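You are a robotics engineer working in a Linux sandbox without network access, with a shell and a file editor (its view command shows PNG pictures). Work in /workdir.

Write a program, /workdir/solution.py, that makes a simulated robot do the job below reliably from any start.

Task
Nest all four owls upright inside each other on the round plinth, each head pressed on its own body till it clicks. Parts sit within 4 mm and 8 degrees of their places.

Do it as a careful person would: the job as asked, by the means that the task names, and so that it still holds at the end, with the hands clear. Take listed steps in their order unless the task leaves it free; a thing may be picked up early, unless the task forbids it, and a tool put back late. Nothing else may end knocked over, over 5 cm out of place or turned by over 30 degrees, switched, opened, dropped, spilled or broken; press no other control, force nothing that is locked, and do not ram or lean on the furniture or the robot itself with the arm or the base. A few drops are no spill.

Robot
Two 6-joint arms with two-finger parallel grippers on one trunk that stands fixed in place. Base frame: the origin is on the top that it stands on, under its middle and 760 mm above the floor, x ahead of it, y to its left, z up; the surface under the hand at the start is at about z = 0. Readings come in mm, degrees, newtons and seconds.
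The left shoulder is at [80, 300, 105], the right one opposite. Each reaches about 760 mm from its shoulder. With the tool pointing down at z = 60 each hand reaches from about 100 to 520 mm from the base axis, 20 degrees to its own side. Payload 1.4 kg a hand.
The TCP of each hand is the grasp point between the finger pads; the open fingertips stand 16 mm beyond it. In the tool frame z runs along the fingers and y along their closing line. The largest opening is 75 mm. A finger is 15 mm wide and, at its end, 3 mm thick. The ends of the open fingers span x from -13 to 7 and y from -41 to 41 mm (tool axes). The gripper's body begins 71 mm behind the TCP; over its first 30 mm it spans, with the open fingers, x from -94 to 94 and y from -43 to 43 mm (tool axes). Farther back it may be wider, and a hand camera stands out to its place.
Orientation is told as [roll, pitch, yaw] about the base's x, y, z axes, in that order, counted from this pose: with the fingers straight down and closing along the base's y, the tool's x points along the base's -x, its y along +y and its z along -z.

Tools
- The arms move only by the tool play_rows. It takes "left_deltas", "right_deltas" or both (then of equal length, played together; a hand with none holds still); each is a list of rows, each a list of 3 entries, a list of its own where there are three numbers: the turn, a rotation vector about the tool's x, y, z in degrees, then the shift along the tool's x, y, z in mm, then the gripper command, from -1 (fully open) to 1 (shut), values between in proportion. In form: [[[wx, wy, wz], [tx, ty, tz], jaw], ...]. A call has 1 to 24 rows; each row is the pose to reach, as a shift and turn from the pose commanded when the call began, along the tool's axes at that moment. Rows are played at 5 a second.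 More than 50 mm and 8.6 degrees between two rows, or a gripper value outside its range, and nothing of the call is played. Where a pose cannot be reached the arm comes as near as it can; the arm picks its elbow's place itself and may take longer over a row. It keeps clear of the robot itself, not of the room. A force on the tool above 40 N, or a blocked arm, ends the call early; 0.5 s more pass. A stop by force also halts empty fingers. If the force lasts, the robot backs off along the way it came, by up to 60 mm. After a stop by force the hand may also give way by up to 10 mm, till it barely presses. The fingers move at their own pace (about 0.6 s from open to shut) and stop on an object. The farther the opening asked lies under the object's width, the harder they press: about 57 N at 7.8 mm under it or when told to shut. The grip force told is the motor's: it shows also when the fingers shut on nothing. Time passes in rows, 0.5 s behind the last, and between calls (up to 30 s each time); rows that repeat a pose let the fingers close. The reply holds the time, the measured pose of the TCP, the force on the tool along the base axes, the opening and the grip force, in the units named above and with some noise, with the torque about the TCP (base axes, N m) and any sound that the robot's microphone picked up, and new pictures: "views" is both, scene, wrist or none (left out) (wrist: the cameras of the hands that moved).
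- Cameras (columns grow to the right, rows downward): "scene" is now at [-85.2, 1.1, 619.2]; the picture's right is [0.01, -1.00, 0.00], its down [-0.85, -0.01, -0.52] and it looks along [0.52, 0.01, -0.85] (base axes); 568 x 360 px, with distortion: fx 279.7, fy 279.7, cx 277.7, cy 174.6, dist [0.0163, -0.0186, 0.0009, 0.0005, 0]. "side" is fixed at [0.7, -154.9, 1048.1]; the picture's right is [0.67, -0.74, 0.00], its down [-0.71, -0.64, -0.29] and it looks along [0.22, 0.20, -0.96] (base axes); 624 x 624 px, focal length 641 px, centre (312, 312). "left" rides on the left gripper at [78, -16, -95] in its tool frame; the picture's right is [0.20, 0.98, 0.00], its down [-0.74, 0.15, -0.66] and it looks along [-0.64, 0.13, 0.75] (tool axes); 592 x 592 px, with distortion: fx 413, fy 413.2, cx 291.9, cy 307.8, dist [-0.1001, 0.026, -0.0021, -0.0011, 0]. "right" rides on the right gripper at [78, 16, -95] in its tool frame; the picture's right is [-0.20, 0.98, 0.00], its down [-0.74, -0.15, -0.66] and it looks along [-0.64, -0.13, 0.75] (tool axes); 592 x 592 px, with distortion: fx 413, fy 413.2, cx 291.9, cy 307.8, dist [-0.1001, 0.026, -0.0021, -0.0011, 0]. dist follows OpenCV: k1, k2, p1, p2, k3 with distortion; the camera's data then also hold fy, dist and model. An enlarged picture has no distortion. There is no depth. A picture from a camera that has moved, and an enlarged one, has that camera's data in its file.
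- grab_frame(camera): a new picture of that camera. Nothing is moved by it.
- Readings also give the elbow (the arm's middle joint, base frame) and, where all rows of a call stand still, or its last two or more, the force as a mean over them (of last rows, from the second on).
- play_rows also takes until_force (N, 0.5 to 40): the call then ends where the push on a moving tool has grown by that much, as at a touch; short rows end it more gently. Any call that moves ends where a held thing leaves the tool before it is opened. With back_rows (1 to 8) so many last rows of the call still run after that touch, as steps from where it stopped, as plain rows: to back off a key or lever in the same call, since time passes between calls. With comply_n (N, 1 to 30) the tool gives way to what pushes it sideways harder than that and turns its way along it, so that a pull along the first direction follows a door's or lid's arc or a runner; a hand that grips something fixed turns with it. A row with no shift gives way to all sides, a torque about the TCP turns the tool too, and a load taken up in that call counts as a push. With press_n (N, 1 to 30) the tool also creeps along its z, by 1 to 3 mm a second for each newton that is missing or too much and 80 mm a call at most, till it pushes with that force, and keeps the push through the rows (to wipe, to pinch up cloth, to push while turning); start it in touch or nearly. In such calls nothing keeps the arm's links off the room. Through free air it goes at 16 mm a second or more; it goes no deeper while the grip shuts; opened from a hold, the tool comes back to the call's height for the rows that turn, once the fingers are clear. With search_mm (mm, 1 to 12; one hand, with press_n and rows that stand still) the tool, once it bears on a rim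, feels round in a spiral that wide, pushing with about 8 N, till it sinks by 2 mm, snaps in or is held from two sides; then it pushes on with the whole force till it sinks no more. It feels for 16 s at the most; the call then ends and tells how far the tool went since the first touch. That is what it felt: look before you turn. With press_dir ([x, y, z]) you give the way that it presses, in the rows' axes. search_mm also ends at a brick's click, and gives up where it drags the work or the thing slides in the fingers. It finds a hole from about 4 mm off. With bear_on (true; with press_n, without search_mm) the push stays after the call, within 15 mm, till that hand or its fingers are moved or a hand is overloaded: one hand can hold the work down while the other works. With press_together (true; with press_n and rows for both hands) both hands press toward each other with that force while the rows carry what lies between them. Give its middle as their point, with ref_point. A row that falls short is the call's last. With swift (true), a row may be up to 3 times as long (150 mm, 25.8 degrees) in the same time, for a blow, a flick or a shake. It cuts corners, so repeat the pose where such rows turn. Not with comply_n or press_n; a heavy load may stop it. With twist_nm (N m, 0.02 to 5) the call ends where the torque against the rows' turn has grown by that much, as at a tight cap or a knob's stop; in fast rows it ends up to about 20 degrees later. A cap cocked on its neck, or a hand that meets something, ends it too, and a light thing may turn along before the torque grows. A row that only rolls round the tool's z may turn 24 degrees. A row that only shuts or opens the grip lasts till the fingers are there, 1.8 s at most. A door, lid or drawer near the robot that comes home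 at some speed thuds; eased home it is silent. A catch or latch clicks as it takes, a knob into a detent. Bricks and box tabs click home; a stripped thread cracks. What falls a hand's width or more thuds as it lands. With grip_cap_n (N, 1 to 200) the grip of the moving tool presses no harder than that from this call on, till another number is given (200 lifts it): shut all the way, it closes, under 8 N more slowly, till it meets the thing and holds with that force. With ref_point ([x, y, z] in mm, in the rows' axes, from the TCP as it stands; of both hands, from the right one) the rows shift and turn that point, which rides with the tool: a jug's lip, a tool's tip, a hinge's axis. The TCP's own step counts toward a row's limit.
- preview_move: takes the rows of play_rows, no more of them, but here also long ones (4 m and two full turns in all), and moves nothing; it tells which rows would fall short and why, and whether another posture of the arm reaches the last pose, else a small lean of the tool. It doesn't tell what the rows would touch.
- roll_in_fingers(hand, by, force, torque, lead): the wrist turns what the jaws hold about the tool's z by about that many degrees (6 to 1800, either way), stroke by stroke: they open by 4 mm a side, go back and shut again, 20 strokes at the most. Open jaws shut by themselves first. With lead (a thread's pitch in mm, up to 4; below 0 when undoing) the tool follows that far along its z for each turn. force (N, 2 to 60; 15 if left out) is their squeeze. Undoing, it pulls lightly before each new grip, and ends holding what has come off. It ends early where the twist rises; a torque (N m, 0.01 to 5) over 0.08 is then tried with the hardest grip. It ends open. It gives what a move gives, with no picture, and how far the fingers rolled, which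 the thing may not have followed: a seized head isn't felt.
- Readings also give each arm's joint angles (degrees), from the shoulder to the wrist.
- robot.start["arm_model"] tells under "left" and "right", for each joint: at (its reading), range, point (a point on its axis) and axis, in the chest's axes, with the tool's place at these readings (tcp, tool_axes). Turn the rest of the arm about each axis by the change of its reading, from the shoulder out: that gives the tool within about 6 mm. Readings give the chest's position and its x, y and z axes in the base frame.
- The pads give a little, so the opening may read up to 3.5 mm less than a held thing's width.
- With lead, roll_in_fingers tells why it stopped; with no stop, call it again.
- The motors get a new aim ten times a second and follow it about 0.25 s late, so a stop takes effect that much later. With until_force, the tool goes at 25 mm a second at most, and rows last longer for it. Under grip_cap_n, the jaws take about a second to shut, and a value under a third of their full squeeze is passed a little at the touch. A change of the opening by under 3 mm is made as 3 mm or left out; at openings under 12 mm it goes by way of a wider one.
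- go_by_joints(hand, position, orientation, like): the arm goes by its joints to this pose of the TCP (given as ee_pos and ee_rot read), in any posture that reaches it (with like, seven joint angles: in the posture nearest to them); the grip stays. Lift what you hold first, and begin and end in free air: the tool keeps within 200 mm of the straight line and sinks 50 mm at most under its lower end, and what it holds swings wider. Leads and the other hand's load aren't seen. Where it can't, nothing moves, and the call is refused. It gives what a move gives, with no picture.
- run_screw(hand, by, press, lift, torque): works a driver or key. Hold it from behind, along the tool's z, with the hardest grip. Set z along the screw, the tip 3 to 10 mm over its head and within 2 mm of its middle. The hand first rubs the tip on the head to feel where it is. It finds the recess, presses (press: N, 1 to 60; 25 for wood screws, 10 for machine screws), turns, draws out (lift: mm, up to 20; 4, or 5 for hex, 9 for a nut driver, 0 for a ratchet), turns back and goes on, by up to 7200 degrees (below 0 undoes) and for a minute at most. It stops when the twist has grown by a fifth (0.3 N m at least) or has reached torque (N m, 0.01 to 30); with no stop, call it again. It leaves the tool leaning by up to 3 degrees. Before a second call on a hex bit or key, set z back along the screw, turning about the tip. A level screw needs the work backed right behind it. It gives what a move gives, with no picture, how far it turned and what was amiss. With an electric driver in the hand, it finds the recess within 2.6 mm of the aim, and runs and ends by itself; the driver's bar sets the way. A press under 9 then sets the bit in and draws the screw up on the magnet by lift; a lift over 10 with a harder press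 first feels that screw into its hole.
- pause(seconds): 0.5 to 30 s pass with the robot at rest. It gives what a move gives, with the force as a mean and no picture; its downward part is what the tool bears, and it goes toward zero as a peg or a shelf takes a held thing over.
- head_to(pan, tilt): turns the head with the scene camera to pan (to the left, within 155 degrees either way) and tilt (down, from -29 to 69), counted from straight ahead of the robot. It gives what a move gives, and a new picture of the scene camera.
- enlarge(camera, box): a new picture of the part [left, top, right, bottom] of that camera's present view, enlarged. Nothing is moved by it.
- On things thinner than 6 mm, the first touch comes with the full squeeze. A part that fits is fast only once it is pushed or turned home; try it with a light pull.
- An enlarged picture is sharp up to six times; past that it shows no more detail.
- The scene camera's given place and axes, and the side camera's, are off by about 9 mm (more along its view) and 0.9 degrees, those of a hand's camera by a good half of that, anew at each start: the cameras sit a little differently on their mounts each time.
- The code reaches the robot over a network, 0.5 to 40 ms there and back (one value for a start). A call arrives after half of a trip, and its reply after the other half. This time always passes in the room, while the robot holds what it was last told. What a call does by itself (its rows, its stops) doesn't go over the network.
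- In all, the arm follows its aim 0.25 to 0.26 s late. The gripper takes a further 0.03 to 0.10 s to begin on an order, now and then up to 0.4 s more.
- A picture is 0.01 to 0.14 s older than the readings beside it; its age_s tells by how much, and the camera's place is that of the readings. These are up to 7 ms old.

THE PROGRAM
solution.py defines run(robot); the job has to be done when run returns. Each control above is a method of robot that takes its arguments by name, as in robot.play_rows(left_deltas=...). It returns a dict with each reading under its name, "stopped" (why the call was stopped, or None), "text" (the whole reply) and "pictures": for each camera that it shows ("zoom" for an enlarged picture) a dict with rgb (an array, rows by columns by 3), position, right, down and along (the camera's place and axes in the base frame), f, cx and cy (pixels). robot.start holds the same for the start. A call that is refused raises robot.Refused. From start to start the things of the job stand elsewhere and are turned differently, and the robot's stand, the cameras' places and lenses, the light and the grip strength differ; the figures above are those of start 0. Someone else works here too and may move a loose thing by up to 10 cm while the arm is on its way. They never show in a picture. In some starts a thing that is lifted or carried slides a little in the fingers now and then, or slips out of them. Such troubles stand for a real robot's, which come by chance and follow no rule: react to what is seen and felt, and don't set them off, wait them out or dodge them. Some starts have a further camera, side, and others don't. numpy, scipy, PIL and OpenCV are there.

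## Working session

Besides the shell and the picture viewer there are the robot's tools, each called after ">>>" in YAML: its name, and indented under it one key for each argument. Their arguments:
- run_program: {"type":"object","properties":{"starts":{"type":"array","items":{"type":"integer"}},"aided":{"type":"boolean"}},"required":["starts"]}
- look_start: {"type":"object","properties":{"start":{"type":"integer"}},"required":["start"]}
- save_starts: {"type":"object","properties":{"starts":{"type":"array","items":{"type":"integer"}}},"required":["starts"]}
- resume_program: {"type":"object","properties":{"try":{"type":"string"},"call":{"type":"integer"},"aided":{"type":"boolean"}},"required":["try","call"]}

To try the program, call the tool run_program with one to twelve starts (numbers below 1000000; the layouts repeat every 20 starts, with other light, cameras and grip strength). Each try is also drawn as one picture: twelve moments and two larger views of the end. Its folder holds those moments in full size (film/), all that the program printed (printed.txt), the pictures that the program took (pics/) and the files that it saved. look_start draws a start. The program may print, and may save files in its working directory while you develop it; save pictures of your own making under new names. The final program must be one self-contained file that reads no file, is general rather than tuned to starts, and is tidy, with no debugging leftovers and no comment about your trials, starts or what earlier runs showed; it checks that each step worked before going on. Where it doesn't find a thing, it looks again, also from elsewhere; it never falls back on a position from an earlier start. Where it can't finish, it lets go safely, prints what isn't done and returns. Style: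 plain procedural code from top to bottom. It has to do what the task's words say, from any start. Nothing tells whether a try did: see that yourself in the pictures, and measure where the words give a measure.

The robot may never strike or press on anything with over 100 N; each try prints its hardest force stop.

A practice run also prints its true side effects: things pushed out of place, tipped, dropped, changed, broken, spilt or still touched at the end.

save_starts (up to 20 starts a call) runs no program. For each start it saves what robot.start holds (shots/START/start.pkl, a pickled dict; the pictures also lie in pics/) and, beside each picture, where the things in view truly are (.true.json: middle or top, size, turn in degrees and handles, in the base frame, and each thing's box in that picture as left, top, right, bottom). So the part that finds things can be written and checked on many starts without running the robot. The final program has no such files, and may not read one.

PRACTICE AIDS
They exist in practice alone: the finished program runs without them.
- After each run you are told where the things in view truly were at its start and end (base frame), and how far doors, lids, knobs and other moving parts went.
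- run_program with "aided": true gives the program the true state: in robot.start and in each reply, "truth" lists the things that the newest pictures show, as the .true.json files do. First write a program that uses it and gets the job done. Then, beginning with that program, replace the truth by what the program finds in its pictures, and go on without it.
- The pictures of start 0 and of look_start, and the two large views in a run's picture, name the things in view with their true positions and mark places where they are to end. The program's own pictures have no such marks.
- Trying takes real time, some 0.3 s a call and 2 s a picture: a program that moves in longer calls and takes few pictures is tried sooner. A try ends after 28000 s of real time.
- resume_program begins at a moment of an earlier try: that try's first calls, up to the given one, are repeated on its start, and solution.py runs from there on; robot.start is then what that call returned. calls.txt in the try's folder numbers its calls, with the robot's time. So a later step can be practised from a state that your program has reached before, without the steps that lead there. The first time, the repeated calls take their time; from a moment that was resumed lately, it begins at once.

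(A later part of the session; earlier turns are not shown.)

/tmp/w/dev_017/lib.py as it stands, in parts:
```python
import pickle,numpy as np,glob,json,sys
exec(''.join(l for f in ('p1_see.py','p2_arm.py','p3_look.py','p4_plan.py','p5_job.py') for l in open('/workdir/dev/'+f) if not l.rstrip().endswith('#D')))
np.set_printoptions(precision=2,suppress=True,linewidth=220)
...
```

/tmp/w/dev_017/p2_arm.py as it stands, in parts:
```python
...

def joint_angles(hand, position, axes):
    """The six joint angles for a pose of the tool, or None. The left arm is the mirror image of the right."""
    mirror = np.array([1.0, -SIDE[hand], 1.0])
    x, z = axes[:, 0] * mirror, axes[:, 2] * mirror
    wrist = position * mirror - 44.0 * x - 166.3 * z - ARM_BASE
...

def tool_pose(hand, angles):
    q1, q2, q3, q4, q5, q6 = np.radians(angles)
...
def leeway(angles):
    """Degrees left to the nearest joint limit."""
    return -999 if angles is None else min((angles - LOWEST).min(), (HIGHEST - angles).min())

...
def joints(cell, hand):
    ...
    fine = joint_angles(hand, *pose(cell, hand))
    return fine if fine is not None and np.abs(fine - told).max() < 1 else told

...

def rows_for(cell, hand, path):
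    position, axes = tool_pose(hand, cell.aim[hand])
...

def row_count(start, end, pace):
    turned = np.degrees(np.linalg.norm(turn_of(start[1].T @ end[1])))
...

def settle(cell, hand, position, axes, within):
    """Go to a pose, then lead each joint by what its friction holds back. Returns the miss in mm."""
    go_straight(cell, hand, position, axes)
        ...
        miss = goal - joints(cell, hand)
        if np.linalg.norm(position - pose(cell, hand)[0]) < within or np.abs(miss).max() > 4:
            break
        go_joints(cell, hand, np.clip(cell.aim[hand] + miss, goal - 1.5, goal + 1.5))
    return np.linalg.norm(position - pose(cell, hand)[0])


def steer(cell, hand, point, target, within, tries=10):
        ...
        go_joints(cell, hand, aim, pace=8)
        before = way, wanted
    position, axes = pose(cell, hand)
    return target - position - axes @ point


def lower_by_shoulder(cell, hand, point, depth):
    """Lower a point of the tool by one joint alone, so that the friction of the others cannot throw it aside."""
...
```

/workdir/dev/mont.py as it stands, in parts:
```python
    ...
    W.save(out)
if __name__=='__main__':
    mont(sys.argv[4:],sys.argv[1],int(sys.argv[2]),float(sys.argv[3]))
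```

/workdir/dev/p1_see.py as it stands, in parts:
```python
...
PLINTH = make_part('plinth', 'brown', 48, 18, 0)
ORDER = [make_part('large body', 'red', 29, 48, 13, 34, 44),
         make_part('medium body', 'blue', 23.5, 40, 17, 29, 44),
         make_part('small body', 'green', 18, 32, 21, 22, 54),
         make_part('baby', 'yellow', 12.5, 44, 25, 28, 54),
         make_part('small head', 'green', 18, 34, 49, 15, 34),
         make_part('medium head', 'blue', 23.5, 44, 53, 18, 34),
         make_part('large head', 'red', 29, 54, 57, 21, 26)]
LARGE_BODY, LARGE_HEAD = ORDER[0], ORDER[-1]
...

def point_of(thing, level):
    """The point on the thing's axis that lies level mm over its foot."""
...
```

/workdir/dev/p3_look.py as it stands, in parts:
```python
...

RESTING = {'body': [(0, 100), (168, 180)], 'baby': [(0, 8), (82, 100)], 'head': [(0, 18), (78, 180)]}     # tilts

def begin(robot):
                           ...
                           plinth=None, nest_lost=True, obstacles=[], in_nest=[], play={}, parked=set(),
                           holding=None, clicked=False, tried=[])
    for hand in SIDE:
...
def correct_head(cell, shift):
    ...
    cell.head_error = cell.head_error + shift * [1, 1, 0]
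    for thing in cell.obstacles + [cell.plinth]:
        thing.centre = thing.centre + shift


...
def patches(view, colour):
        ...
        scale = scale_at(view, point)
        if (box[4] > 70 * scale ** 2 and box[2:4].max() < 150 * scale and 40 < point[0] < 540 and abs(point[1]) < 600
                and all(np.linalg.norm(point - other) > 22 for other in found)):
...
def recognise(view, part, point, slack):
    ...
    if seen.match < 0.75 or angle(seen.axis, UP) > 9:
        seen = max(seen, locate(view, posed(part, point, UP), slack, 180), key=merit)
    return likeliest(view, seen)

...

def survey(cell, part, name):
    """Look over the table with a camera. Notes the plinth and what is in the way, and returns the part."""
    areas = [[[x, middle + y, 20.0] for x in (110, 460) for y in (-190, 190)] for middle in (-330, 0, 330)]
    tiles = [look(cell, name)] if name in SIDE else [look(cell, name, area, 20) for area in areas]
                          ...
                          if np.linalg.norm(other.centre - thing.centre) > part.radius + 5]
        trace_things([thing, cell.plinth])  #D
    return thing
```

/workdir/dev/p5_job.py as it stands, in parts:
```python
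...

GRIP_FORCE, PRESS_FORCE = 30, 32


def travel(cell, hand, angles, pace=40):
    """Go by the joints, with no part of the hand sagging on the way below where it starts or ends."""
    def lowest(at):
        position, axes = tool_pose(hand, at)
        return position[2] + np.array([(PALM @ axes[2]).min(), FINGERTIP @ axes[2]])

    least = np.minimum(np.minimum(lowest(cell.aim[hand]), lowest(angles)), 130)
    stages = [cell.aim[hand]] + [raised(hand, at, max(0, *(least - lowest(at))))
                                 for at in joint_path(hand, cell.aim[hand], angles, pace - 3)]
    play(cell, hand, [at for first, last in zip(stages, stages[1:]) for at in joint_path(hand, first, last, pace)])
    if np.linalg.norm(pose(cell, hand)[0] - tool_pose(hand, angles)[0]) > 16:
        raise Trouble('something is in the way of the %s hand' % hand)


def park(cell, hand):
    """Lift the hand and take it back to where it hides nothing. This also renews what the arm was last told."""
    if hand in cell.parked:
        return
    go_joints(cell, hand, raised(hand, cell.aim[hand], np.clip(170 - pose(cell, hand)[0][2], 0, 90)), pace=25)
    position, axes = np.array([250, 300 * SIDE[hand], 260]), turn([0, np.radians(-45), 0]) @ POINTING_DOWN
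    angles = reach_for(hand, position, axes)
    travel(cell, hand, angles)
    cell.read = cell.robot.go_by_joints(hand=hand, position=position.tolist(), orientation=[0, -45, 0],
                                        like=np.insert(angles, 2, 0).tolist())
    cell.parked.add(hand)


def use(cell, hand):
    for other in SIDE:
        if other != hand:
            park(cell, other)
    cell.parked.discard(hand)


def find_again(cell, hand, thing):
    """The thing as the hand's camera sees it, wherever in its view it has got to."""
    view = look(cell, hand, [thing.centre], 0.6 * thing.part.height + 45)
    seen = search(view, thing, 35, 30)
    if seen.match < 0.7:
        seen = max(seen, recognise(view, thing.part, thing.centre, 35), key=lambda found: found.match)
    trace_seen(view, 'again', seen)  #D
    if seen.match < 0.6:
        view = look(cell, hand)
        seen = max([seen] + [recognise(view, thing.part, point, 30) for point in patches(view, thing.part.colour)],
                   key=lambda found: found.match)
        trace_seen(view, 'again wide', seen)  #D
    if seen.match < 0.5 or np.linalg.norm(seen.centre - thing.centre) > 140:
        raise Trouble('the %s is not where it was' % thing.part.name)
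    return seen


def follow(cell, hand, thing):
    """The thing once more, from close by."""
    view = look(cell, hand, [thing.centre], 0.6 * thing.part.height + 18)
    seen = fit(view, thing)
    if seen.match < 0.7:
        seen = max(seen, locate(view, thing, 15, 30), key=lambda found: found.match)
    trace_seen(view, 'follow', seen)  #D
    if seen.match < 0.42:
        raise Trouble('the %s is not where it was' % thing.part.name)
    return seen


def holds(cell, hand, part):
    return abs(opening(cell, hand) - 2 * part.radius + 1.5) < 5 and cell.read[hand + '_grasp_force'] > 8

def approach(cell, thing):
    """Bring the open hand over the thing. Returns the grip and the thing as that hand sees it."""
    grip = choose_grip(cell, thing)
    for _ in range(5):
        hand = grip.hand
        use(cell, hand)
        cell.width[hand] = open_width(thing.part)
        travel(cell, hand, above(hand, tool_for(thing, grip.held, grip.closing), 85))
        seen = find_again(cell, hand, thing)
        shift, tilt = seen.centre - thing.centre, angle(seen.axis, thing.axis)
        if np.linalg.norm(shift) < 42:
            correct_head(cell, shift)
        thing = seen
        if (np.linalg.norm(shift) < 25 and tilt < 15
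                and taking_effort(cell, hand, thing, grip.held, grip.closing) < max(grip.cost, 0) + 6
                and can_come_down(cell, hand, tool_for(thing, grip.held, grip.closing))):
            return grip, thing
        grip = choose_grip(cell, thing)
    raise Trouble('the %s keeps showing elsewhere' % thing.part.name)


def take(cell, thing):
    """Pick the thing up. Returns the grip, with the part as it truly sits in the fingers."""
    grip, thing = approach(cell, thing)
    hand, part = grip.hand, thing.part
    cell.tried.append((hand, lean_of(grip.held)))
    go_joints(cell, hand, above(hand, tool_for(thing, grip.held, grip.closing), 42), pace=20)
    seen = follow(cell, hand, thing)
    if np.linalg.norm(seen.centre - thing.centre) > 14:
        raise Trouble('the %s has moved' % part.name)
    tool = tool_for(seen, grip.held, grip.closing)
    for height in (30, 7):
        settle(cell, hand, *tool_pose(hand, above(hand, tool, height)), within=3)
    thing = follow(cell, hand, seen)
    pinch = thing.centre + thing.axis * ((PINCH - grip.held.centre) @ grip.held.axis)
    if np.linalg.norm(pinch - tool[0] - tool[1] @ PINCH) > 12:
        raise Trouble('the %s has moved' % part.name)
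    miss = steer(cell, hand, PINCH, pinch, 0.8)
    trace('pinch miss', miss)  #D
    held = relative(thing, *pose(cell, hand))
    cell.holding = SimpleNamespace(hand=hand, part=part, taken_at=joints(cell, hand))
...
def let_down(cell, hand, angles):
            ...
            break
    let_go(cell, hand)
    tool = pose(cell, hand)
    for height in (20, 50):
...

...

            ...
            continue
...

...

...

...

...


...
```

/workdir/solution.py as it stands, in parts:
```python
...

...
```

View /tmp/w/m.png

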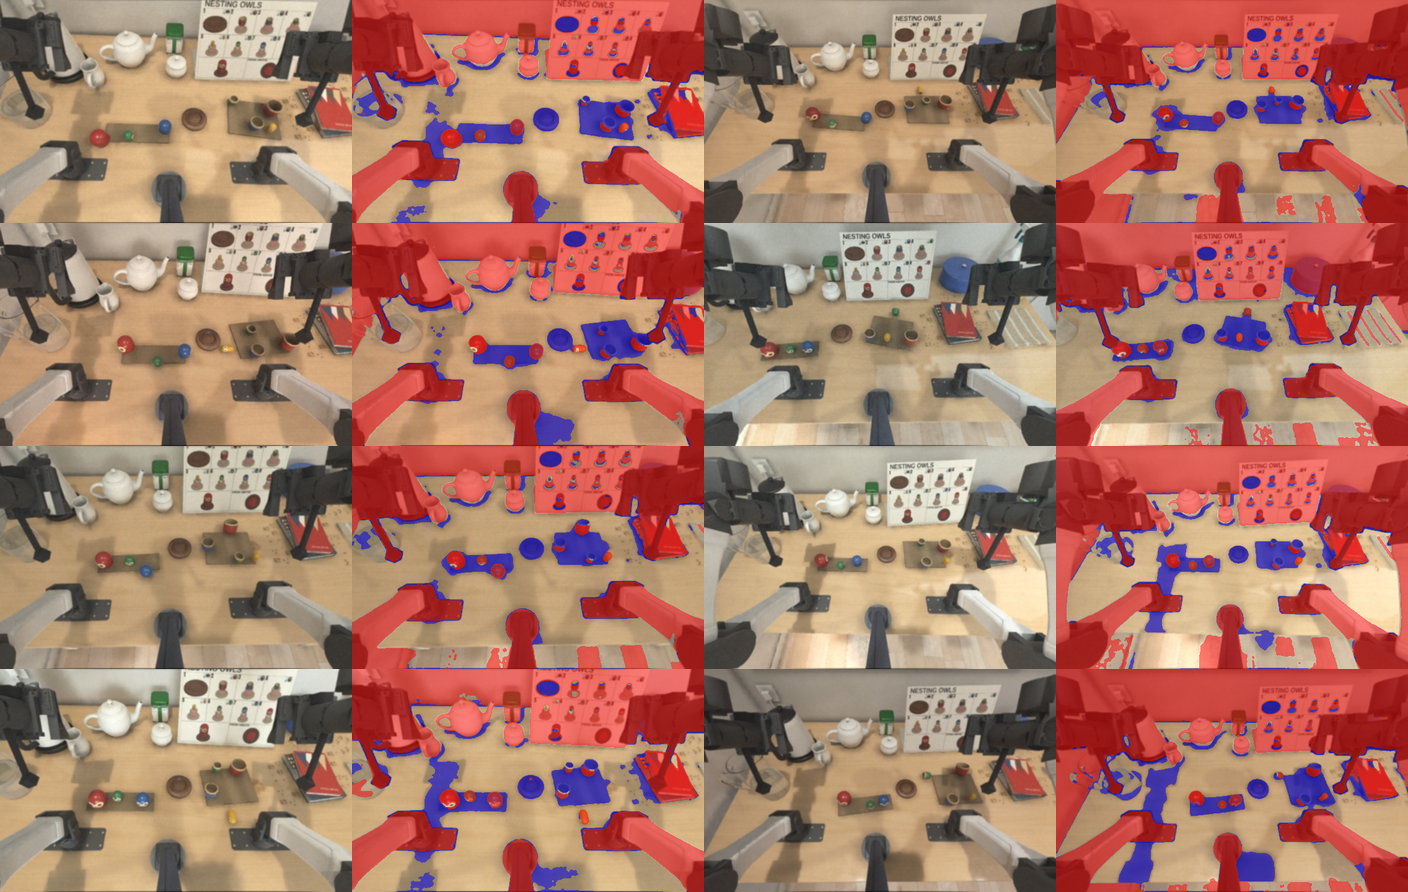

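```bash
cd /workdir/dev; python - <<'E'
exec(open('/tmp/w/ed.py').read())
cut('p2_arm.py','def joint_angles(','def tool_pose(','''def mirror_of(hand):
    """The left arm is the mirror image of the right one."""
    return np.array([1.0, -SIDE[hand], 1.0])


def heading_of(radians):
    return np.stack([np.cos(radians), np.sin(radians), 0 * radians], -1)


def joint_angles(hand, position, axes):
    """The six joint angles for a pose of the tool, or for many; NaN where the arm is too short."""
    x, z = axes[..., 0] * mirror_of(hand), axes[..., 2] * mirror_of(hand)
    wrist = position * mirror_of(hand) - 44.0 * x - 166.3 * z - ARM_BASE
    q1 = np.arctan2(wrist[..., 1], wrist[..., 0])
    out, normal = heading_of(q1), heading_of(q1 + np.pi / 2)
    link = unit(square_to(z, normal))
    far, high = dot(wrist - 74.0 * link, out) - 20.0, dot(wrist - 74.0 * link, UP)
    cosine = (far ** 2 + high ** 2 - UPPER_ARM ** 2 - FOREARM ** 2) / (2 * UPPER_ARM * FOREARM)
    bend = np.arccos(np.where(np.abs(cosine) <= 1, cosine, np.nan))
    q2 = np.arctan2(far, high) - np.arctan2(FOREARM * np.sin(bend), UPPER_ARM + FOREARM * np.cos(bend))
    q3 = bend + FOREARM_BEND
    q4 = np.pi - np.arctan2(dot(link, out), -link[..., 2]) - q2 - q3
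    q5 = np.pi / 2 - np.arcsin(np.clip(dot(z, normal), -1, 1))
    back = np.cross(normal, link)
    return np.degrees(np.stack([q1, q2, q3, q4, q5, np.arctan2(dot(x, np.cross(z, back)), dot(x, back))], -1))


''')
sub('p2_arm.py','''    mirror = np.array([1.0, -SIDE[hand], 1.0])
    return position * mirror, axes * np.outer(mirror, mirror)''','''    return position * mirror_of(hand), axes * np.outer(mirror_of(hand), mirror_of(hand))''')
sub('p2_arm.py','return -999 if angles is None else min((angles - LOWEST).min(), (HIGHEST - angles).min())','return np.nan_to_num(np.minimum(angles - LOWEST, HIGHEST - angles).min(-1), nan=-999)')
sub('p2_arm.py','fine if fine is not None and np.abs','fine if np.abs')
sub('p2_arm.py','''def rows_for(''','''def blocked(cell, hand):
    return length(cell.read[hand + '_wrist_force']) > 11


def rows_for(''')
sub('p2_arm.py','''def row_count(''','''def can_pass(cell, hand, path):
    """Whether the arm can pass through these angles without meeting the robot."""
    some = path[::-1][::len(path) // 24 + 1][::-1]
    reply = cell.robot.preview_move(**{hand + '_deltas': rows_for(cell, hand, some)})
    trace('preview', reply['text'][:110]) if 'every row is in reach' not in reply['text'].lower() else None  #D
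    return 'every row is in reach' in reply['text'].lower()


def row_count(''')
sub('p2_arm.py','''        if np.linalg.norm(position - pose(cell, hand)[0]) < within or np.abs(miss).max() > 4:''','''        if length(position - pose(cell, hand)[0]) < within or np.abs(miss).max() > 4 or blocked(cell, hand):''')
sub('p2_arm.py','''then lead each joint by what its friction holds back. Returns the miss in mm."""''','''then lead each joint by what its friction holds back."""''')
sub('p2_arm.py','''    return np.linalg.norm(position - pose(cell, hand)[0])
''','')
sub('p2_arm.py','''        before = way, wanted
''','''        before = way, wanted
        if blocked(cell, hand):
            trace('BLOCKED', cell.read[hand + '_wrist_force'])  #D
            ease(cell, hand)
            break
''')
sub('p2_arm.py','''def settle(''','''def ease(cell, hand):
    """Stop pushing: aim at where the arm is."""
    now = joints(cell, hand)
    go_joints(cell, hand, now + np.clip(cell.aim[hand] - now, -STICKS, STICKS) / 2)


def settle(''')

sub('p1_see.py','''def point_of(thing, level):''','''def point_of(thing, level):''')
sub('p3_look.py','''    for thing in cell.obstacles + [cell.plinth]:
        thing.centre = thing.centre + shift
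''','''    cell.cameras['scene'].position = cell.cameras['scene'].position + shift * [1, 1, 0]
    for thing in cell.obstacles + [cell.plinth]:
        thing.centre = thing.centre + shift
''')
sub('p3_look.py','''        seen = max(seen, locate(view, posed(part, point, UP), slack, 180), key=merit)
''','''        seen = max(seen, locate(view, posed(part, point, UP), slack, 180), locate(view, posed(part, point, -UP), slack),
                   key=merit)
''')
sub('p3_look.py','''def survey(cell''','''def map_ground(cell, things):
    """What the head's picture shows at each pixel: bare table, something flat like a board, or clutter."""
    view = cell.cameras['scene']
    image = cv2.medianBlur(view.image, 5)
    wooden = np.abs(image[..., 1:]).max(-1) < 0.13
    ground = np.where(wooden, np.where(image[..., 0] < np.median(image[..., 0][wooden]) - 0.22, FLAT, BARE), CLUTTER)
    robot = np.array([[x, y, 0.0] for x in (-40, 125) for y in (-700, 700)])
    known = behind(view, robot, *(surface_of(thing) for thing in things)).free == 0
    return cv2.dilate(np.uint8(np.where(known, np.minimum(ground, FLAT), ground)), np.ones((5, 5)))


def ground_behind(cell, points):
    pixels = np.clip(project(cell.cameras['scene'], points), 0, np.array(cell.ground.shape[::-1]) - 1).astype(int)
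    return cell.ground[pixels[..., 1], pixels[..., 0]]


def survey(cell''')
sub('p3_look.py','''        trace_things([thing, cell.plinth])  #D
''','''        trace_things([thing, cell.plinth])  #D
    if name == 'scene':
        cell.ground = map_ground(cell, obstacles + nest_solids(cell) + [cell.plinth] + [thing] * bool(thing))
''')
sub('p3_look.py','''RESTING = {''','''BARE, FLAT, CLUTTER = range(3)
RESTING = {''')
sub('p3_look.py','holding=None, clicked=False, tried=[])','ground=None, holding=None, clicked=False, tried=[])')
sub('p3_look.py','''for x in (110, 460) for y in (-190, 190)]''','''for x in (60, 500) for y in (-190, 190)]''')
sub('p3_look.py','40 < point[0] < 540','-20 < point[0] < 560')
sub('p1_see.py',"make_part('small body', 'green', 18, 32, 21, 22, 54)","make_part('small body', 'green', 18, 32, 21, 22, 52)")
sub('p1_see.py',"make_part('baby', 'yellow', 12.5, 44, 25, 28, 54)","make_part('baby', 'yellow', 12.5, 44, 25, 27, 57)")
E
cat > p4_plan.py <<'E'
# ---------------------------------------------------------------- choosing grips

PINCH = np.array([1.0, 0.0, 12.0])          # where the fingers hold a part, in the tool's axes
FINGERTIP = np.array([5.0, 0.0, 16.0])      # where the shut fingers press
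PALM = np.array([[x, y, -60] for x in np.linspace(-104, 15, 8) for y in np.linspace(-48, 48, 7)]
                + [[x, y, -63] for x in (-70, -44, -15, 15) for y in (-76, 76)]
                + [[x, y, z] for x, z in ((-100, -100), (30, -125), (66, -100), (89, -84), (106, -106), (88, -130))
                   for y in np.linspace(-40, 40, 5)])
LEANS = [sign * lean for lean in (4, 12, 18, 26, 34, 44, 52, 57, 64, 76, 90, 104, 116, 123, 130, 138) for sign in (1, -1)]
HEADINGS = heading_of(ROUND[::4])


def outward(hand, point):
    return unit((point - ARM_BASE * mirror_of(hand)) * [1, 1, 0])


def held_as(part, lean, level):
    """The part in the tool's axes, pinched at a level; held upright, the tool leans forward by lean."""
    axis = -np.array([np.sin(np.radians(lean)), 0, np.cos(np.radians(lean))])
    return posed(part, PINCH - [0, 0, 3 * (60 < abs(lean) < 120)] - axis * (level - part.height / 2), axis)


def nests_from(part, lean):
    return 0 < lean <= part.steepest


def hold_for(part, lean):
    """A hold for nesting is high up on the part, any other in the middle of its straight wall."""
    middle = part.grip - 4 if part.kind == 'head' else part.height / 2 + (2 if part.kind == 'body' else 1)
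    return held_as(part, lean, part.grip if nests_from(part, lean) else middle)


def pinch_of(held):
    return held.centre + held.axis * dot(PINCH - held.centre, held.axis)


def tool_for(thing, held, closing):
    """The poses of the tool that have the held part where the thing is, with the fingers closing along closing."""
    def frame(axis, hint):
        first, second = np.broadcast_arrays(axis, unit(square_to(hint, axis)))
        return np.stack([first, second, np.cross(first, second)], -1)
    axes = frame(thing.axis, closing) @ frame(held.axis, np.array([0, 1.0, 0])).T
    position = thing.centre - axes @ held.centre
    return position, np.broadcast_to(axes, position.shape + (3,))


def at_foot(part, foot, axis):
    return posed(part, foot + axis * part.height / 2, axis)


def finger_points(width):
    return np.array([[x, side * (width / 2 + out), z] for side in (-1, 1)
                     for z, back, thick in ((16, -5, 3), (2, -17, 5), (-12, -29, 7), (-30, -42, 12), (-50, -45, 20))
                     for x in np.linspace(back, 7, 3) for out in (0, thick)])


def open_width(part):
    return min(75, 2 * part.radius + 22)


def raised(hand, angles, height):
    """The angles with the shoulder alone turned back till the tool is higher by height."""
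    angles = angles.copy()
    for _ in range(4):
        angles[1] += height / 4 / min(jacobian(hand, angles, PINCH)[2, 1], -2)
    return angles


def above(hand, tool, height):
    """Angles for the tool lifted along its fingers' faces, or as near to that as the arm can come."""
    way = unit(square_to(UP, tool[1][:, 1]))
    for straight in np.linspace(height, 0, 5):
        lifted = tool[0] + way * min(straight, 45) + UP * max(straight - 45, 0), tool[1]
        angles = joint_angles(hand, *lifted)
        if leeway(angles) > 3 and own_room(hand, lifted) > 12 or straight == 0 and leeway(angles) > 0:
            return raised(hand, angles, height - straight)
    raise Trouble('a pose is out of reach')


def top_of(cell):
    """The height of what stands on the plinth."""
    return max(part.seat + part.height for part in [PLINTH] + cell.in_nest)


def hover(cell, hand, tool):
    """Angles from which the hand's camera sees all of a thing that the tool is to take."""
    aside = max(0, -110 * tool[1][2, 0] - 36) * unit(square_to(tool[1][:, 0], UP))
    if strain(hand, (tool[0] + aside, tool[1])) > 8:
        aside = 0
    return above(hand, (tool[0] + aside, tool[1]), max(85, top_of(cell) + 10))


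def own_room(hand, tool):
    """Roughly how far a hand and its camera stay from their own upper arm, the trunk and the parked other arm."""
    angles = np.radians(joint_angles(hand, *tool))[..., None, :]
    out, shares = heading_of(angles[..., 0]), np.linspace(0, 1, 12)[:, None]
    upper_arm = ARM_BASE + 20 * out + shares * UPPER_ARM * (out * np.sin(angles[..., 1:2]) + UP * np.cos(angles[..., 1:2]))
    rest = np.vstack([ARM_BASE - shares * 100 * UP, shares * 300 * UP, [70, 300, 20] + shares * 100 * UP,
                      [77, 310, 105] + shares * [-97, -56, 239]])
    rooms = []
    for middle, radius in (([75, 17, -118], 69), ([-30, 0, -70], 98)):
        point = ((tool[0] + tool[1] @ (middle * mirror_of(hand))) * mirror_of(hand))[..., None, :]
        rooms += [length(robot - point).min(-1) - radius for robot in (upper_arm, rest)]
    return np.nan_to_num(np.min(rooms, axis=0), nan=-999)


def distance_to(points, thing):
    along = (points - thing.centre) @ thing.axis
    aside = length(square_to(points - thing.centre, thing.axis)) - thing.part.radius
    beyond = np.abs(along) - thing.part.height / 2
    return (np.hypot(np.maximum(aside, 0), np.maximum(beyond, 0)) + np.minimum(np.maximum(aside, beyond), 0)).min(-1)


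def shortfall(room, least, ample, pace):
    """A cost that begins where room gets less than ample, and is infinite under the least."""
    return np.where(room < least, np.inf, (np.maximum(ample - room, 0) / pace) ** 2)


def strain(hand, tool):
    """How near postures are to the joints' limits and to the robot itself."""
    return shortfall(leeway(joint_angles(hand, *tool)), 3, 18, 5) + shortfall(own_room(hand, tool), -8, 28, 10)


def effort(cell, hand, tools, width, obstacles, floor):
    """How awkward poses are: strained, twisted, or close to other things. Infinite for those that can't be had."""
    cost = strain(hand, tools)
    can = cost < np.inf
    position, axes = tools[0][can], tools[1][can]
    angles = joint_angles(hand, position, axes)
    fingers, palm = (position[:, None] + shape @ axes.transpose(0, 2, 1) for shape in (finger_points(width), PALM))
    room = np.full(len(position), 99.0)
    for thing in obstacles:
        near = length(position - thing.centre) < 210
        room[near] = np.min([room[near], distance_to(fingers[near], thing), distance_to(palm[near], thing) - 4], axis=0)
    over_ground = (palm[..., 2] - 8 * (ground_behind(cell, palm * [1, 1, 0]) != BARE)).min(-1)
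    points = np.concatenate([fingers, palm], 1)
    in_clutter = (ground_behind(cell, points) == CLUTTER) & (ground_behind(cell, points * [1, 1, 0]) == CLUTTER)
    cost[can] += ((angles[:, 5] / 50) ** 2 + ((angles[:, 4] - 90) / 25) ** 2 + shortfall(room, -2, 14, 4)
                  + shortfall(over_ground, 2, 12, 4) + shortfall(fingers[..., 2].min(-1), floor, floor, 1)
                  + np.minimum(0.7 * dot(in_clutter, np.clip((130 - points[..., 2]) / 80, 0, 1)), 25))
    return cost


def taking_effort(cell, hand, thing, held, closing, floor):
    obstacles = cell.obstacles + [cell.plinth] + nest_solids(cell)
    return effort(cell, hand, tool_for(thing, held, closing), open_width(held.part), obstacles, floor)


def grip_effort(cell, hand, thing, held, closings):
    """The effort to take the thing as it lies, the more so in a way that has failed before."""
    cost = taking_effort(cell, hand, thing, held, closings, min(surface_of(thing)[:, 2].min(), 8) + 1)
    axes = tool_for(thing, held, closings)[1]
    for other, failed in cell.tried:
        cost += 5 * (other == hand) * (np.sum(axes * failed, (1, 2)) > 1 + 2 * np.cos(np.radians(12)))
    return cost - SIDE[hand] * thing.centre[1] / 300


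def release_level(held):
    """How high the foot is when the part is let go: on its seat, or as deep as the fingers can follow it."""
    part = held.part
    if part is LARGE_BODY:
        return part.seat + 0.5
    fingers = ((finger_points(2 * part.radius) - point_of(held, 0)) @ held.axis).min()
    return max(part.seat + (3 if part.kind == 'head' else 0), LARGE_BODY.seat + LARGE_BODY.height + 2.5 - fingers)


def nesting_pose(cell, held, closing):
    return tool_for(at_foot(held.part, point_of(cell.plinth, release_level(held)), UP), held, closing)


def nesting_effort(cell, hand, held):
    """The effort to put the held part into the nest, for each of the headings that the fingers may close along."""
    position, axes = nesting_pose(cell, held, HEADINGS)
    backed = position + 25 * unit(square_to(axes[..., 0], UP)), axes
    return (effort(cell, hand, (position, axes), 2 * held.part.radius + 8, cell.obstacles, 1)
            + np.minimum(strain(hand, backed), 20) / 2)


def free_places(cell, thing):
    """A few bare spots of the table between the thing and the plinth, with the drawback of each."""
    spots = np.array([[x, y, 0.0] for x in range(140, 421, 20) for y in range(-400, 401, 20)])
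    spots = spots[np.all([length((spots - ARM_BASE * mirror_of(hand))[:, :2]) > 180 for hand in SIDE], axis=0)]
    around = ground_behind(cell, spots[:, None, None] + np.array([8, 25, 45, 90, 140])[:, None, None] * HEADINGS)
    room = np.min([length((spots - other.centre)[:, :2]) - other.part.radius for other in cell.obstacles + [cell.plinth]], 0)
    dark = np.mean(around[:, :3] != BARE, (1, 2))
    drawbacks = (4 * dark + 40 * dark * (1 - dark) + 20 * np.mean(around == CLUTTER, (1, 2)) + shortfall(room, 45, 85, 14)
                 + (length(spots - thing.centre) + length(spots - cell.plinth.centre)) / 120)
    chosen = []
    for k in np.argsort(drawbacks):
        if len(chosen) < 8 and all(length(spots[k] - spots[other]) > 55 for other in chosen):
            chosen.append(k)
    return spots[chosen], drawbacks[chosen] - drawbacks.min()


def stopovers(cell, hand, part, lean, places):
    """A hold at each place, with the part upright (0) or lying (1), at each heading.

    Returns the efforts to take it up so and to put it down so, and the tool's poses for the latter.
    Where the hand can't lean far enough the part comes down tilted, and settles by itself.
    """
    held, found = hold_for(part, lean), []
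    level = dot(pinch_of(held) - point_of(held, 0), held.axis)
    for axis, closing, height, pinch, square in (
            (UP, HEADINGS, part.height / 2, level, 0),
            (HEADINGS, np.sign(lean) * np.cross(UP, HEADINGS), part.radius, part.radius, 90 * np.sign(lean))):
        rest = posed(part, places[:, None] + height * UP, axis)
        possible = square + np.clip(lean - square, -28.5 - 0.45 * pinch, 43.5 + 0.36 * pinch)
        tilted = abs(lean - possible)
        put = held_as(part, possible, level)
        taking = putting = np.full((len(places), len(HEADINGS)), np.inf)
        if tilted < (27 if square == 0 and part.kind != 'baby' else 14):
            taking = putting = taking_effort(cell, hand, rest, put, closing, -1)
            if tilted > 0:
                taking = taking_effort(cell, hand, rest, held, closing, 0)
        found.append((taking, putting + (tilted / 8) ** 2 + (16 if square else 8), *tool_for(rest, put, closing)))
    return [np.stack(column) for column in zip(*found)]


def holds_of(cell, thing, direct):
    """Each hold, with the effort to take the thing so and the effort of each way to go on from there to the nest.

    The first ways lead straight into the nest, the others over one or more stopovers.
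    """
    part, holds = thing.part, []
    for hand in SIDE:
        for lean in (lean for lean in LEANS if nests_from(part, lean) or not direct):
            held = hold_for(part, lean)
            end_on = 4 * (part.kind != 'body' and -70 < lean < -20)
            onward = nesting_effort(cell, hand, held) + ((lean - 18) / 16) ** 2 + (0 if nests_from(part, lean) else np.inf)
            holds.append(SimpleNamespace(hand=hand, lean=lean, held=held, end_on=end_on, onward=onward,
                                         taking=grip_effort(cell, hand, thing, held, spokes_of(thing.axis)[::4]) + end_on,
                                         ends=nesting_pose(cell, held, HEADINGS)))
    if direct:
        return holds
    places, drawbacks = free_places(cell, thing)
    taking, putting, positions, axes = (np.stack(column) for column in
                                        zip(*(stopovers(cell, hold.hand, part, hold.lean, places) for hold in holds)))
    to_nest = np.array([hold.onward.min() for hold in holds])
    for _ in range(3):
        from_rest = (taking + (to_nest + [hold.end_on for hold in holds])[:, None, None, None]).min(0)
        from_rest[0] = from_rest[0].min(-1, keepdims=True)
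        ways = (putting + from_rest + drawbacks[:, None]).reshape(len(holds), -1)
        to_nest = np.minimum(to_nest, ways.min(1))
    for k, hold in enumerate(holds):
        hold.onward = np.append(hold.onward, ways[k])
        hold.ends = np.vstack([hold.ends[0], positions[k].reshape(-1, 3)]), np.vstack([hold.ends[1], axes[k].reshape(-1, 3, 3)])
    return holds


def can_come_down(cell, hand, tool, margin):
    """Whether the arm can come down to a pose, and to within margin of it on all sides."""
    beside = joint_angles(hand, tool[0] + margin * np.vstack([HEADINGS[::6], -0.5 * UP]), tool[1])
    return (leeway(beside).min() > 1
            and can_pass(cell, hand, [np.array([beside[0, 0], 0, 80, 75, 90, beside[0, 5]]), hover(cell, hand, tool),
                                      above(hand, tool, 40), *beside]))


def first_possible(cell, thing, holds, limit, margin):
    """The least awkward grip under a limit that the arm can truly take and put down."""
    known = {}
    for _ in range(60):
        hold = min(holds, key=lambda hold: hold.taking.min() + hold.onward.min())
        way, end = np.argmin(hold.taking), np.argmin(hold.onward)
        if not hold.taking[way] + hold.onward[end] < limit:
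            break
        closing, putting = spokes_of(thing.axis)[4 * way], (hold.ends[0][end], hold.ends[1][end])
        if (id(hold), way) not in known and not can_come_down(cell, hold.hand, tool_for(thing, hold.held, closing), margin):
            hold.taking[way] = np.inf
            continue
        known[id(hold), way] = True
        if can_come_down(cell, hold.hand, putting, margin):
            trace('grip', hold.hand, 'cost %.1f + %.1f' % (hold.taking[way], hold.onward[end]), 'lean', hold.lean, 'q', joint_angles(hold.hand, *tool_for(thing, hold.held, closing)).round(), joint_angles(hold.hand, *putting).round(), 'stopover' * int(end >= len(HEADINGS)), moved(hold.held, *putting).centre, moved(hold.held, *putting).axis)  #D
            return SimpleNamespace(hand=hold.hand, held=hold.held, closing=closing, effort=hold.taking[way], margin=margin,
                                   stopover=putting if end >= len(HEADINGS) else None)
        hold.onward[end] = np.inf
    return None


def choose_grip(cell, thing):
    """A grip that goes straight into the nest if that is easy, else the best of any kind."""
    for direct, limit, margin in ((True, 12, 7), (False, np.inf, 7), (False, np.inf, 2)):
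        grip = first_possible(cell, thing, holds_of(cell, thing, direct), limit, margin)
        if grip:
            return grip
    raise Trouble('no grip reaches the ' + thing.part.name)


E
python - <<'E'
exec(open('/tmp/w/ed.py').read())
cut('p5_job.py','GRIP_FORCE, PRESS_FORCE','def use(','''GRIP_FORCE, PRESS_FORCE = 30, 32
PARKED = np.array([-30.0, -25, 80, 70, 90, 0])


def route(hand, first, last, pace):
    """A path by the joints, with no part of the hand sagging on the way below where it starts or ends."""
    def lowest(at):
        position, axes = tool_pose(hand, at)
        return position[2] + np.array([(PALM @ axes[2]).min(), FINGERTIP @ axes[2]])

    least = np.minimum(np.minimum(lowest(first), lowest(last)), 140)
    stages = [first] + [raised(hand, at, max(0, *(least - lowest(at)))) for at in joint_path(hand, first, last, pace - 3)]
    return [at for a, b in zip(stages, stages[1:]) for at in joint_path(hand, a, b, pace)]


def travel(cell, hand, angles, pace=40):
    """Go there directly or, where the hand would meet the robot, with the arm unfolded on the way."""
    first, last = (np.array([at[0], 0, 80, 75, 90, at[5]]) for at in (cell.aim[hand], angles))
    for stops in ([], [last], [first], [first, last]):
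        stops = [cell.aim[hand], *stops, angles]
        path = [at for a, b in zip(stops, stops[1:]) for at in route(hand, a, b, pace)]
        if can_pass(cell, hand, path):
            play(cell, hand, path)
            if length(pose(cell, hand)[0] - tool_pose(hand, angles)[0]) > 16:
                raise Trouble('something is in the way of the %s hand' % hand)
            return
    raise Trouble('the %s hand has no way there' % hand)


def lift(cell, hand, height):
    """Take the hand up to a height, by the first way that is free."""
    now, (position, axes) = cell.aim[hand], tool_pose(hand, cell.aim[hand])
    rise = height - position[2]
    goals = [joint_angles(hand, position + rise * (UP + share * outward(hand, position)), axes) for share in (0, 0.5)]
    for goal in goals + [raised(hand, now, rise)]:
        if rise > 5 and leeway(goal) > 1 and can_pass(cell, hand, joint_path(hand, now, goal)):
            return go_joints(cell, hand, goal, pace=25)


def park(cell, hand):
    """Take the hand up and back to where it hides nothing. This also renews what the arm was last told."""
    if hand in cell.parked:
        return
    lift(cell, hand, 110)
    if cell.aim[hand][0] < 15:
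        lift(cell, hand, 270)
    travel(cell, hand, PARKED)
    position, axes = tool_pose(hand, PARKED)
    orientation = Rotation.from_matrix(axes @ POINTING_DOWN).as_euler('xyz', degrees=True)
    cell.read = cell.robot.go_by_joints(hand=hand, position=position.tolist(), orientation=orientation.tolist(),
                                        like=np.insert(PARKED, 2, 0).tolist())
    cell.parked.add(hand)


''')
cut('p5_job.py','def find_again(','def holds(','''def find_again(cell, hand, thing):
    """The thing as the hand's camera sees it, wherever in its view it has got to."""
    view = look(cell, hand, [thing.centre], 0.6 * thing.part.height + 45)
    seen = likeliest(view, search(view, thing, 35, 30))
    if merit(seen) < 0.7:
        seen = max(seen, recognise(view, thing.part, thing.centre, 35), key=merit)
    trace_seen(view, 'again', seen)  #D
    if seen.match < 0.6:
        view = clear_of_nest(cell, look(cell, hand))
        seen = max([seen] + [recognise(view, thing.part, point, 30) for point in patches(view, thing.part.colour)], key=merit)
        trace_seen(view, 'again wide', seen)  #D
    if seen.match < 0.5 or length(seen.centre - thing.centre) > 140:
        raise Trouble('the %s is not where it was' % thing.part.name)
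    return seen


def follow(cell, hand, thing):
    """The thing once more, from close by. A dome that is seen end on doesn't tell its tilt."""
    view = look(cell, hand, [thing.centre], 0.6 * thing.part.height + 18)
    end_on = thing.part.kind != 'body' and angle(thing.axis, view.position - thing.centre) < 25
    seen = fit(view, thing, freedom=3 if end_on else 5)
    if seen.match < (0.45 if end_on else 0.7):
        seen = max(seen, locate(view, thing, 15, 30), key=lambda found: found.match)
    trace_seen(view, 'follow', seen)  #D
    if seen.match < 0.42:
        raise Trouble('the %s is not where it was' % thing.part.name)
    return seen


''')
cut('p5_job.py','def approach(','# ---------------------------------------------------------------- nesting','''def approach(cell, thing):
    """Bring the open hand over the thing. Returns the grip and the thing as that hand sees it."""
    grip = choose_grip(cell, thing)
    for _ in range(6):
        hand = grip.hand
        use(cell, hand)
        cell.width[hand] = open_width(thing.part)
        travel(cell, hand, hover(cell, hand, tool_for(thing, grip.held, grip.closing)))
        seen = find_again(cell, hand, thing)
        shift, tilt = seen.centre - thing.centre, angle(seen.axis, thing.axis)
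        if length(shift) < 42:
            correct_head(cell, shift)
        thing = seen
        if (tilt > 20 or grip_effort(cell, hand, thing, grip.held, grip.closing[None])[0] > grip.effort + 8
                or not can_come_down(cell, hand, tool_for(thing, grip.held, grip.closing), grip.margin / 2)):
            grip = choose_grip(cell, thing)
        elif length(shift) < 25:
            return grip, thing
    raise Trouble('the %s keeps showing elsewhere' % thing.part.name)


def take(cell, thing):
    """Pick the thing up. Returns the grip, with the part as it truly sits in the fingers."""
    grip, thing = approach(cell, thing)
    hand, part, pinch = grip.hand, thing.part, pinch_of(grip.held)
    tool = tool_for(thing, grip.held, grip.closing)
    cell.tried.append((hand, tool[1]))
    travel(cell, hand, above(hand, tool, 42), pace=20)
    seen = follow(cell, hand, thing)
    if length(seen.centre - thing.centre) > 14:
        raise Trouble('the %s has moved' % part.name)
    tool = tool_for(seen, grip.held, grip.closing)
    for height in (30, 7):
        settle(cell, hand, *tool_pose(hand, above(hand, tool, height)), within=3)
    thing = follow(cell, hand, seen)
    target = thing.centre + thing.axis * dot(pinch - grip.held.centre, grip.held.axis)
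    if length(target - tool[0] - tool[1] @ pinch) > 12:
        raise Trouble('the %s has moved' % part.name)
    miss = steer(cell, hand, pinch, target, 0.8)
    trace('pinch miss', miss)  #D
    if length(miss) > 4:
        raise Trouble('the fingers do not get round the ' + part.name)
    held = relative(thing, *pose(cell, hand))
    cell.holding = SimpleNamespace(hand=hand, part=part, taken_at=joints(cell, hand))
    set_fingers(cell, hand, 0, grip_cap_n=GRIP_FORCE)
    if not holds(cell, hand, part):
        raise Trouble('the fingers did not close on the ' + part.name)
    tool = pose(cell, hand)
    play(cell, hand, [angles for low, high in ((0, 20), (20, 45), (45, carrying_level(cell)))
                      for angles in joint_path(hand, above(hand, tool, low), above(hand, tool, high), 20)])
    grip.held = relative(follow(cell, hand, moved(held, *pose(cell, hand))), *pose(cell, hand))
    trace('held', grip.held.centre, grip.held.axis, 'open', opening(cell, hand))  #D
    if not holds(cell, hand, part) or abs(grip.held.centre[1]) > 9:
        raise Trouble('the %s did not come along' % part.name)
    return grip


def carrying_level(cell):
    """How high a part has to be to pass over the nest and the other parts."""
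    return max(top_of(cell) + 28, 88)


def let_down(cell, hand, angles):
    """Put the held part on the table, which is thought to bear it at these angles, and let go."""
    tool = tool_pose(hand, angles)
    travel(cell, hand, above(hand, tool, carrying_level(cell)), pace=30)
    for height in (45, 18):
        go_joints(cell, hand, above(hand, tool, height), pace=18)
    for height in range(13, -26, -5):
        go_joints(cell, hand, above(hand, tool, height))
        if pose(cell, hand)[0][2] - tool_pose(hand, cell.aim[hand])[0][2] > 8 or blocked(cell, hand):
            break
    trace('down at', pose(cell, hand)[0] - tool[0], cell.read[hand + '_wrist_force'])  #D
    let_go(cell, hand, 9)
    tool = pose(cell, hand)
    for height in (20, 50):
        go_joints(cell, hand, above(hand, tool, height), pace=15)


def let_go(cell, hand, gap):
    ease(cell, hand)
    set_fingers(cell, hand, min(75, max(opening(cell, hand), 2 * cell.holding.part.radius) + gap))
    cell.holding = None


def stop_over(cell, grip):
    """Put the part down the way that makes its next grip possible."""
    position, axes = grip.stopover
    lowest = surface_of(moved(grip.held, position, axes))[:, 2].min()
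    let_down(cell, grip.hand, reach_for(grip.hand, position - lowest * UP, axes))
    cell.tried.pop()


''')
sub('p5_job.py','    safe = max(top_of(cell) + 28, 88)\n','    safe = carrying_level(cell)\n')
sub('p5_job.py','''    cost, closing = nesting_way(cell, hand, grip.held)
    if cost == np.inf:
        raise Trouble('the %s sits badly in the fingers' % part.name)
    offset, top = host_offset(cell, part), top_of(cell)
''','''    efforts = nesting_effort(cell, hand, grip.held)
    closing = next((HEADINGS[k] for k in np.argsort(efforts)[:8] if efforts[k] < np.inf
                    and can_come_down(cell, hand, nesting_pose(cell, grip.held, HEADINGS[k]), grip.margin / 2)), None)
    if closing is None:
        raise Trouble('the %s sits badly in the fingers' % part.name)
    offset, top = host_offset(cell, part), top_of(cell)
''')
sub('p5_job.py','''            let_go(cell, hand)
            go_joints(cell, hand, raised(hand, joints(cell, hand), 45), pace=12)''','''            let_go(cell, hand, 5 if part.radius < 20 else 9)      # fingers opened wider could wedge in the large body
            go_joints(cell, hand, raised(hand, joints(cell, hand), 45), pace=12)''')
sub('p5_job.py','''            angles = joint_angles(hand, point - axes @ spot, axes)
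            if leeway(angles) > 6 and own_room(angles) > 20:''','''            angles = joint_angles(hand, point - axes @ spot, axes)
            if leeway(angles) > 6 and own_room(hand, (point - axes @ spot, axes)) > 20:''')
cut('p5_job.py','def find_loose(','def make_sure(','''def find_loose(cell, part, widely):
    """Look for the part on the table with the head; widely, also with a side camera if there is one, and with the hands."""
    for hand in SIDE:
        park(cell, hand)
    looks = [('scene', 25), ('scene', -25)] * widely + [('scene', 0)]
    for name, pan in looks + [('side', 0)] * (widely and 'side' in cell.robot.start['pictures']):
        reply = cell.robot.head_to(pan=pan, tilt=58) if name == 'scene' else cell.robot.grab_frame(camera=name)
        cell.cameras[name] = make_view(reply['pictures'][name], table_colour(reply['pictures'][name]))
        cell.cameras[name].position += cell.head_error * (name == 'scene')
        thing = survey(cell, part, name)
        if thing:
            return thing
    for hand in SIDE if widely else ():
        use(cell, hand)
        for heading, roll in ((0, 90), (35, 90), (70, 90), (35, 0), (35, -90), (0, -90)):
            travel(cell, hand, np.array([heading, -15, 95, 86, 90, roll], float))
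            thing = survey(cell, part, hand)
            if thing:
                return thing
    return None


def recover(cell):
    """Put back what is still held, and clear the hands."""
    for attempt in range(3):
        try:
            if cell.holding:
                hand, taken_at = cell.holding.hand, cell.holding.taken_at
                lifted = pose(cell, hand)[0][2] > tool_pose(hand, taken_at)[0][2] + 5
                if lifted and holds(cell, hand, cell.holding.part) and attempt == 0:
                    lift(cell, hand, carrying_level(cell) + 30)
                    let_down(cell, hand, taken_at)
                else:
                    let_go(cell, hand, 5)
            for hand in SIDE:
                park(cell, hand)
            return
        except (Trouble, cell.robot.Refused) as trouble:
            print('while clearing the hands: %s' % trouble)


''')
cut('p5_job.py','def nest_part(','def run(','''def nest_part(cell, part):
    """Bring one part into its place, looking anew after each thing that goes wrong. Returns whether it is there."""
    thing, put, misses, cell.clicked, cell.tried = None, False, 0, False, []
    for _ in range(16):
        try:
            if thing is None and (cell.nest_lost or not put):
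                thing = find_loose(cell, part, widely=misses > 0)
                misses = 0 if thing else misses + 1
            if thing:
                grip, thing, put = take(cell, thing), None, False
                if grip.stopover:
                    stop_over(cell, grip)
                    continue
                put_in(cell, grip)
                put = True
            if cell.plinth is None:
                raise NestLost('the plinth is not to be seen')
            done, thing = make_sure(cell, part)
            if done:
                return True
            put = False
            print('%s: it is not in its place' % part.name)
        except (Trouble, cell.robot.Refused) as trouble:
            print('%s: %s' % (part.name, trouble))
            trace('TROUBLE', trouble)  #D
            cell.nest_lost |= isinstance(trouble, NestLost)
            thing = None
            recover(cell)
        if misses > 2:
            break
    return False


''')
sub('p5_job.py','''    correct_head(cell, nested(PLINTH, base).centre - cell.plinth.centre)
    seated = in_place(seen, base)
''','''    if abs(point_of(base, -base.part.seat)[2]) > 25:
        raise NestLost('the %s is not at the height of the plinth' % base.part.name)
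    correct_head(cell, nested(PLINTH, base).centre - cell.plinth.centre)
    seated = in_place(seen, base)
''')
E
cat > /tmp/w/grips.py <<'E'
import sys; sys.path.insert(0,'/workdir/dev')
import lib
from lib import *
import time
lib.can_pass=lambda *a: True
calls,seen=load('017_start12'); n=next(i for i,c in enumerate(calls) if c[0]=='head_to')
cell=SimpleNamespace(obstacles=[],in_nest=[],cameras={'scene':view_of('017_start12',n,calls,[])[0]},tried=[])
heads=[posed(PARTS['large head'],[210,180,31],UP),posed(PARTS['medium head'],[185,-30,30],UP),posed(PARTS['small head'],[146,63,25],UP)]
bodies=[posed(PARTS['large body'],[220,-410,32],UP),posed(PARTS['medium body'],[180,-285,28],UP),posed(PARTS['small body'],[272,-287,24],UP),posed(PARTS['baby'],[199,-185,12],[0,1,0])]
cell.plinth=posed(PLINTH,[244,-120,9],UP)
cell.ground=map_ground(cell,heads+bodies+[cell.plinth])
def show(thing):
    t0=time.time(); k=ORDER.index(thing.part); cell.in_nest=ORDER[:k]; cell.obstacles=[h for h in heads if ORDER.index(h.part)>k]
    print(thing.part.name,thing.centre.round(),thing.axis.round(1),end=' ')
    try: g=choose_grip(cell,thing)
    except Trouble as t: print(t); return
    put=g.stopover
    print('|',g.hand[0],'%.1f'%g.effort,'lean %.0f'%np.degrees(np.arctan2(-g.held.axis[0],-g.held.axis[2])),joint_angles(g.hand,*tool_for(thing,g.held,g.closing)).round().astype(int),*((joint_angles(g.hand,*put).round().astype(int),moved(g.held,*put).centre.round(),moved(g.held,*put).axis.round(2)) if put else ['direct']),'%.1fs'%(time.time()-t0))
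if __name__=='__main__':
    for t in bodies+heads: show(t)
    show(posed(PARTS['medium body'],[155,-230,26],[-.77,0,.64]))
    show(posed(PARTS['large body'],[204,-233,24],-UP))
    show(posed(PARTS['baby'],[150,-222,12.5],[-.6,.8,-.05]))
    for name,c in (('baby',[380,-20,12.5]),('large head',[300,100,29])):
        for a in range(0,360,90): show(posed(PARTS[name],c,[np.cos(np.radians(a)),np.sin(np.radians(a)),-.05]))
    for name in ('large head','small head','small body'): show(posed(PARTS[name],[330,60,PARTS[name].height/2],-UP))
E
python /tmp/w/grips.py
```

```text
large body [ 220. -410.   32.] [0. 0. 1.] | r -1.3 lean 12 [-35 -18 135  51  92  10] direct 0.1s
medium body [ 180. -285.   28.] [0. 0. 1.] | r -0.4 lean 4 [  0 -28 142  62  92  29] direct 0.1s
small body [ 272. -287.   24.] [0. 0. 1.] | r -1.0 lean 12 [  3 -12 134  47  91   3] direct 0.1s
baby [ 199. -185.   12.] [0. 1. 0.] | l 4.9 lean -76 [ 74  55  47  64  86 -16] [49 33 85 48 91  4] [341. -21.  13.] [-0.71  0.71 -0.  ] 1.3s
large head [210. 180.  31.] [0. 0. 1.] | l 0.1 lean 12 [ 38 -17 138  47  92   8] direct 0.0s
medium head [185. -30.  30.] [0. 0. 1.] | l 0.1 lean 18 [ 69  13 110  39  88  -6] direct 0.1s
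small head [146.  63.  25.] [0. 0. 1.] | l -0.2 lean 18 [ 71  -8 133  38  93  10] direct 0.1s
medium body [ 155. -230.   26.] [-0.8  0.   0.6] | l 7.5 lean 44 [ 91  35  91  14 110 -54] direct 0.1s
large body [ 204. -233.   24.] [-0. -0. -1.] | l 1.2 lean -138 [ 72  37  83  19  78 -13] [29 49 72 73 50 69] [340. -20.  29.] [-0.7  -0.7  -0.11] 0.9s
baby [ 150. -222.   12.] [-0.6  0.8 -0. ] | r 2.1 lean 57 [ 88   7 140  63 110 -34] direct 0.1s
baby [380. -20.  12.] [ 1.  0. -0.] | r 1.2 lean 104 [40 36 79 56 97 40] [45 27 94 45 90  0] [341. -19.  12.] [0.71 0.71 0.  ] 1.2s
baby [380. -20.  12.] [ 0.  1. -0.] | l 7.7 lean -44 [ 34  23 109  15  51 -44] [29 48 73 71 53 70] [340. -20.  22.] [-0.06 -0.06  1.  ] 1.2s
baby [380. -20.  12.] [-1.  0. -0.] | r 7.3 lean -52 [ 50  19 112  20 120  42] [ 8 40 88 69 55 62] [ 380. -120.   22.] [-0.11  0.2   0.97] 1.2s
baby [380. -20.  12.] [-0. -1. -0.] | r 8.1 lean -44 [ 29  20 114  18  49 -50] [ 8 40 88 69 55 62] [ 380. -120.   22.] [-0.04  0.08  1.  ] 1.2s
large head [300. 100.  29.] [ 1.  0. -0.] | l 1.9 lean 64 [20 36 93 72 54  7] [ 45  15 124  -7  79 -10] [360. -40.  27.] [ 0.13 -0.22  0.97] 1.2s
large head [300. 100.  29.] [ 0.  1. -0.] | l 8.4 lean 57 [ 14  13 125  46  52 107] [ 45  15 124  -7  79 -10] [361. -41.  27.] [ 0.06 -0.11  0.99] 1.3s
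large head [300. 100.  29.] [-1.  0. -0.] | l 7.3 lean -44 [ 54  -7 141  13 128  42] [15 40 88 72 59 54] [339.  99.  27.] [-0.1  -0.1   0.99] 1.2s
large head [300. 100.  29.] [-0. -1. -0.] | l 1.2 lean 64 [ 57  33  93  71 117 -26] [ 45  15 124  -7  79 -10] [360. -40.  27.] [ 0.13 -0.22  0.97] 1.2s
large head [330.  60.  27.] [-0. -0. -1.] | l 4.0 lean 138 [ 65  37  92  68 129 -64] [ 45 -14 149  -3  90   0] [300.  60.  29.] [ 0.71 -0.71 -0.  ] 1.3s
small head [330.  60.  17.] [-0. -0. -1.] | l 1.8 lean -130 [ 52  -2 140  -2 117  26] [ 11  32 101  60  56  67] [340. 100.  18.] [-0.5  -0.86 -0.06] 1.2s
small body [330.  60.  16.] [-0. -0. -1.] | r 3.0 lean -138 [ 45  22 108  17  62 -36] [ 9 39 90 67 56 64] [ 380. -120.   18.] [-0.49  0.85 -0.2 ] 1.1s
```

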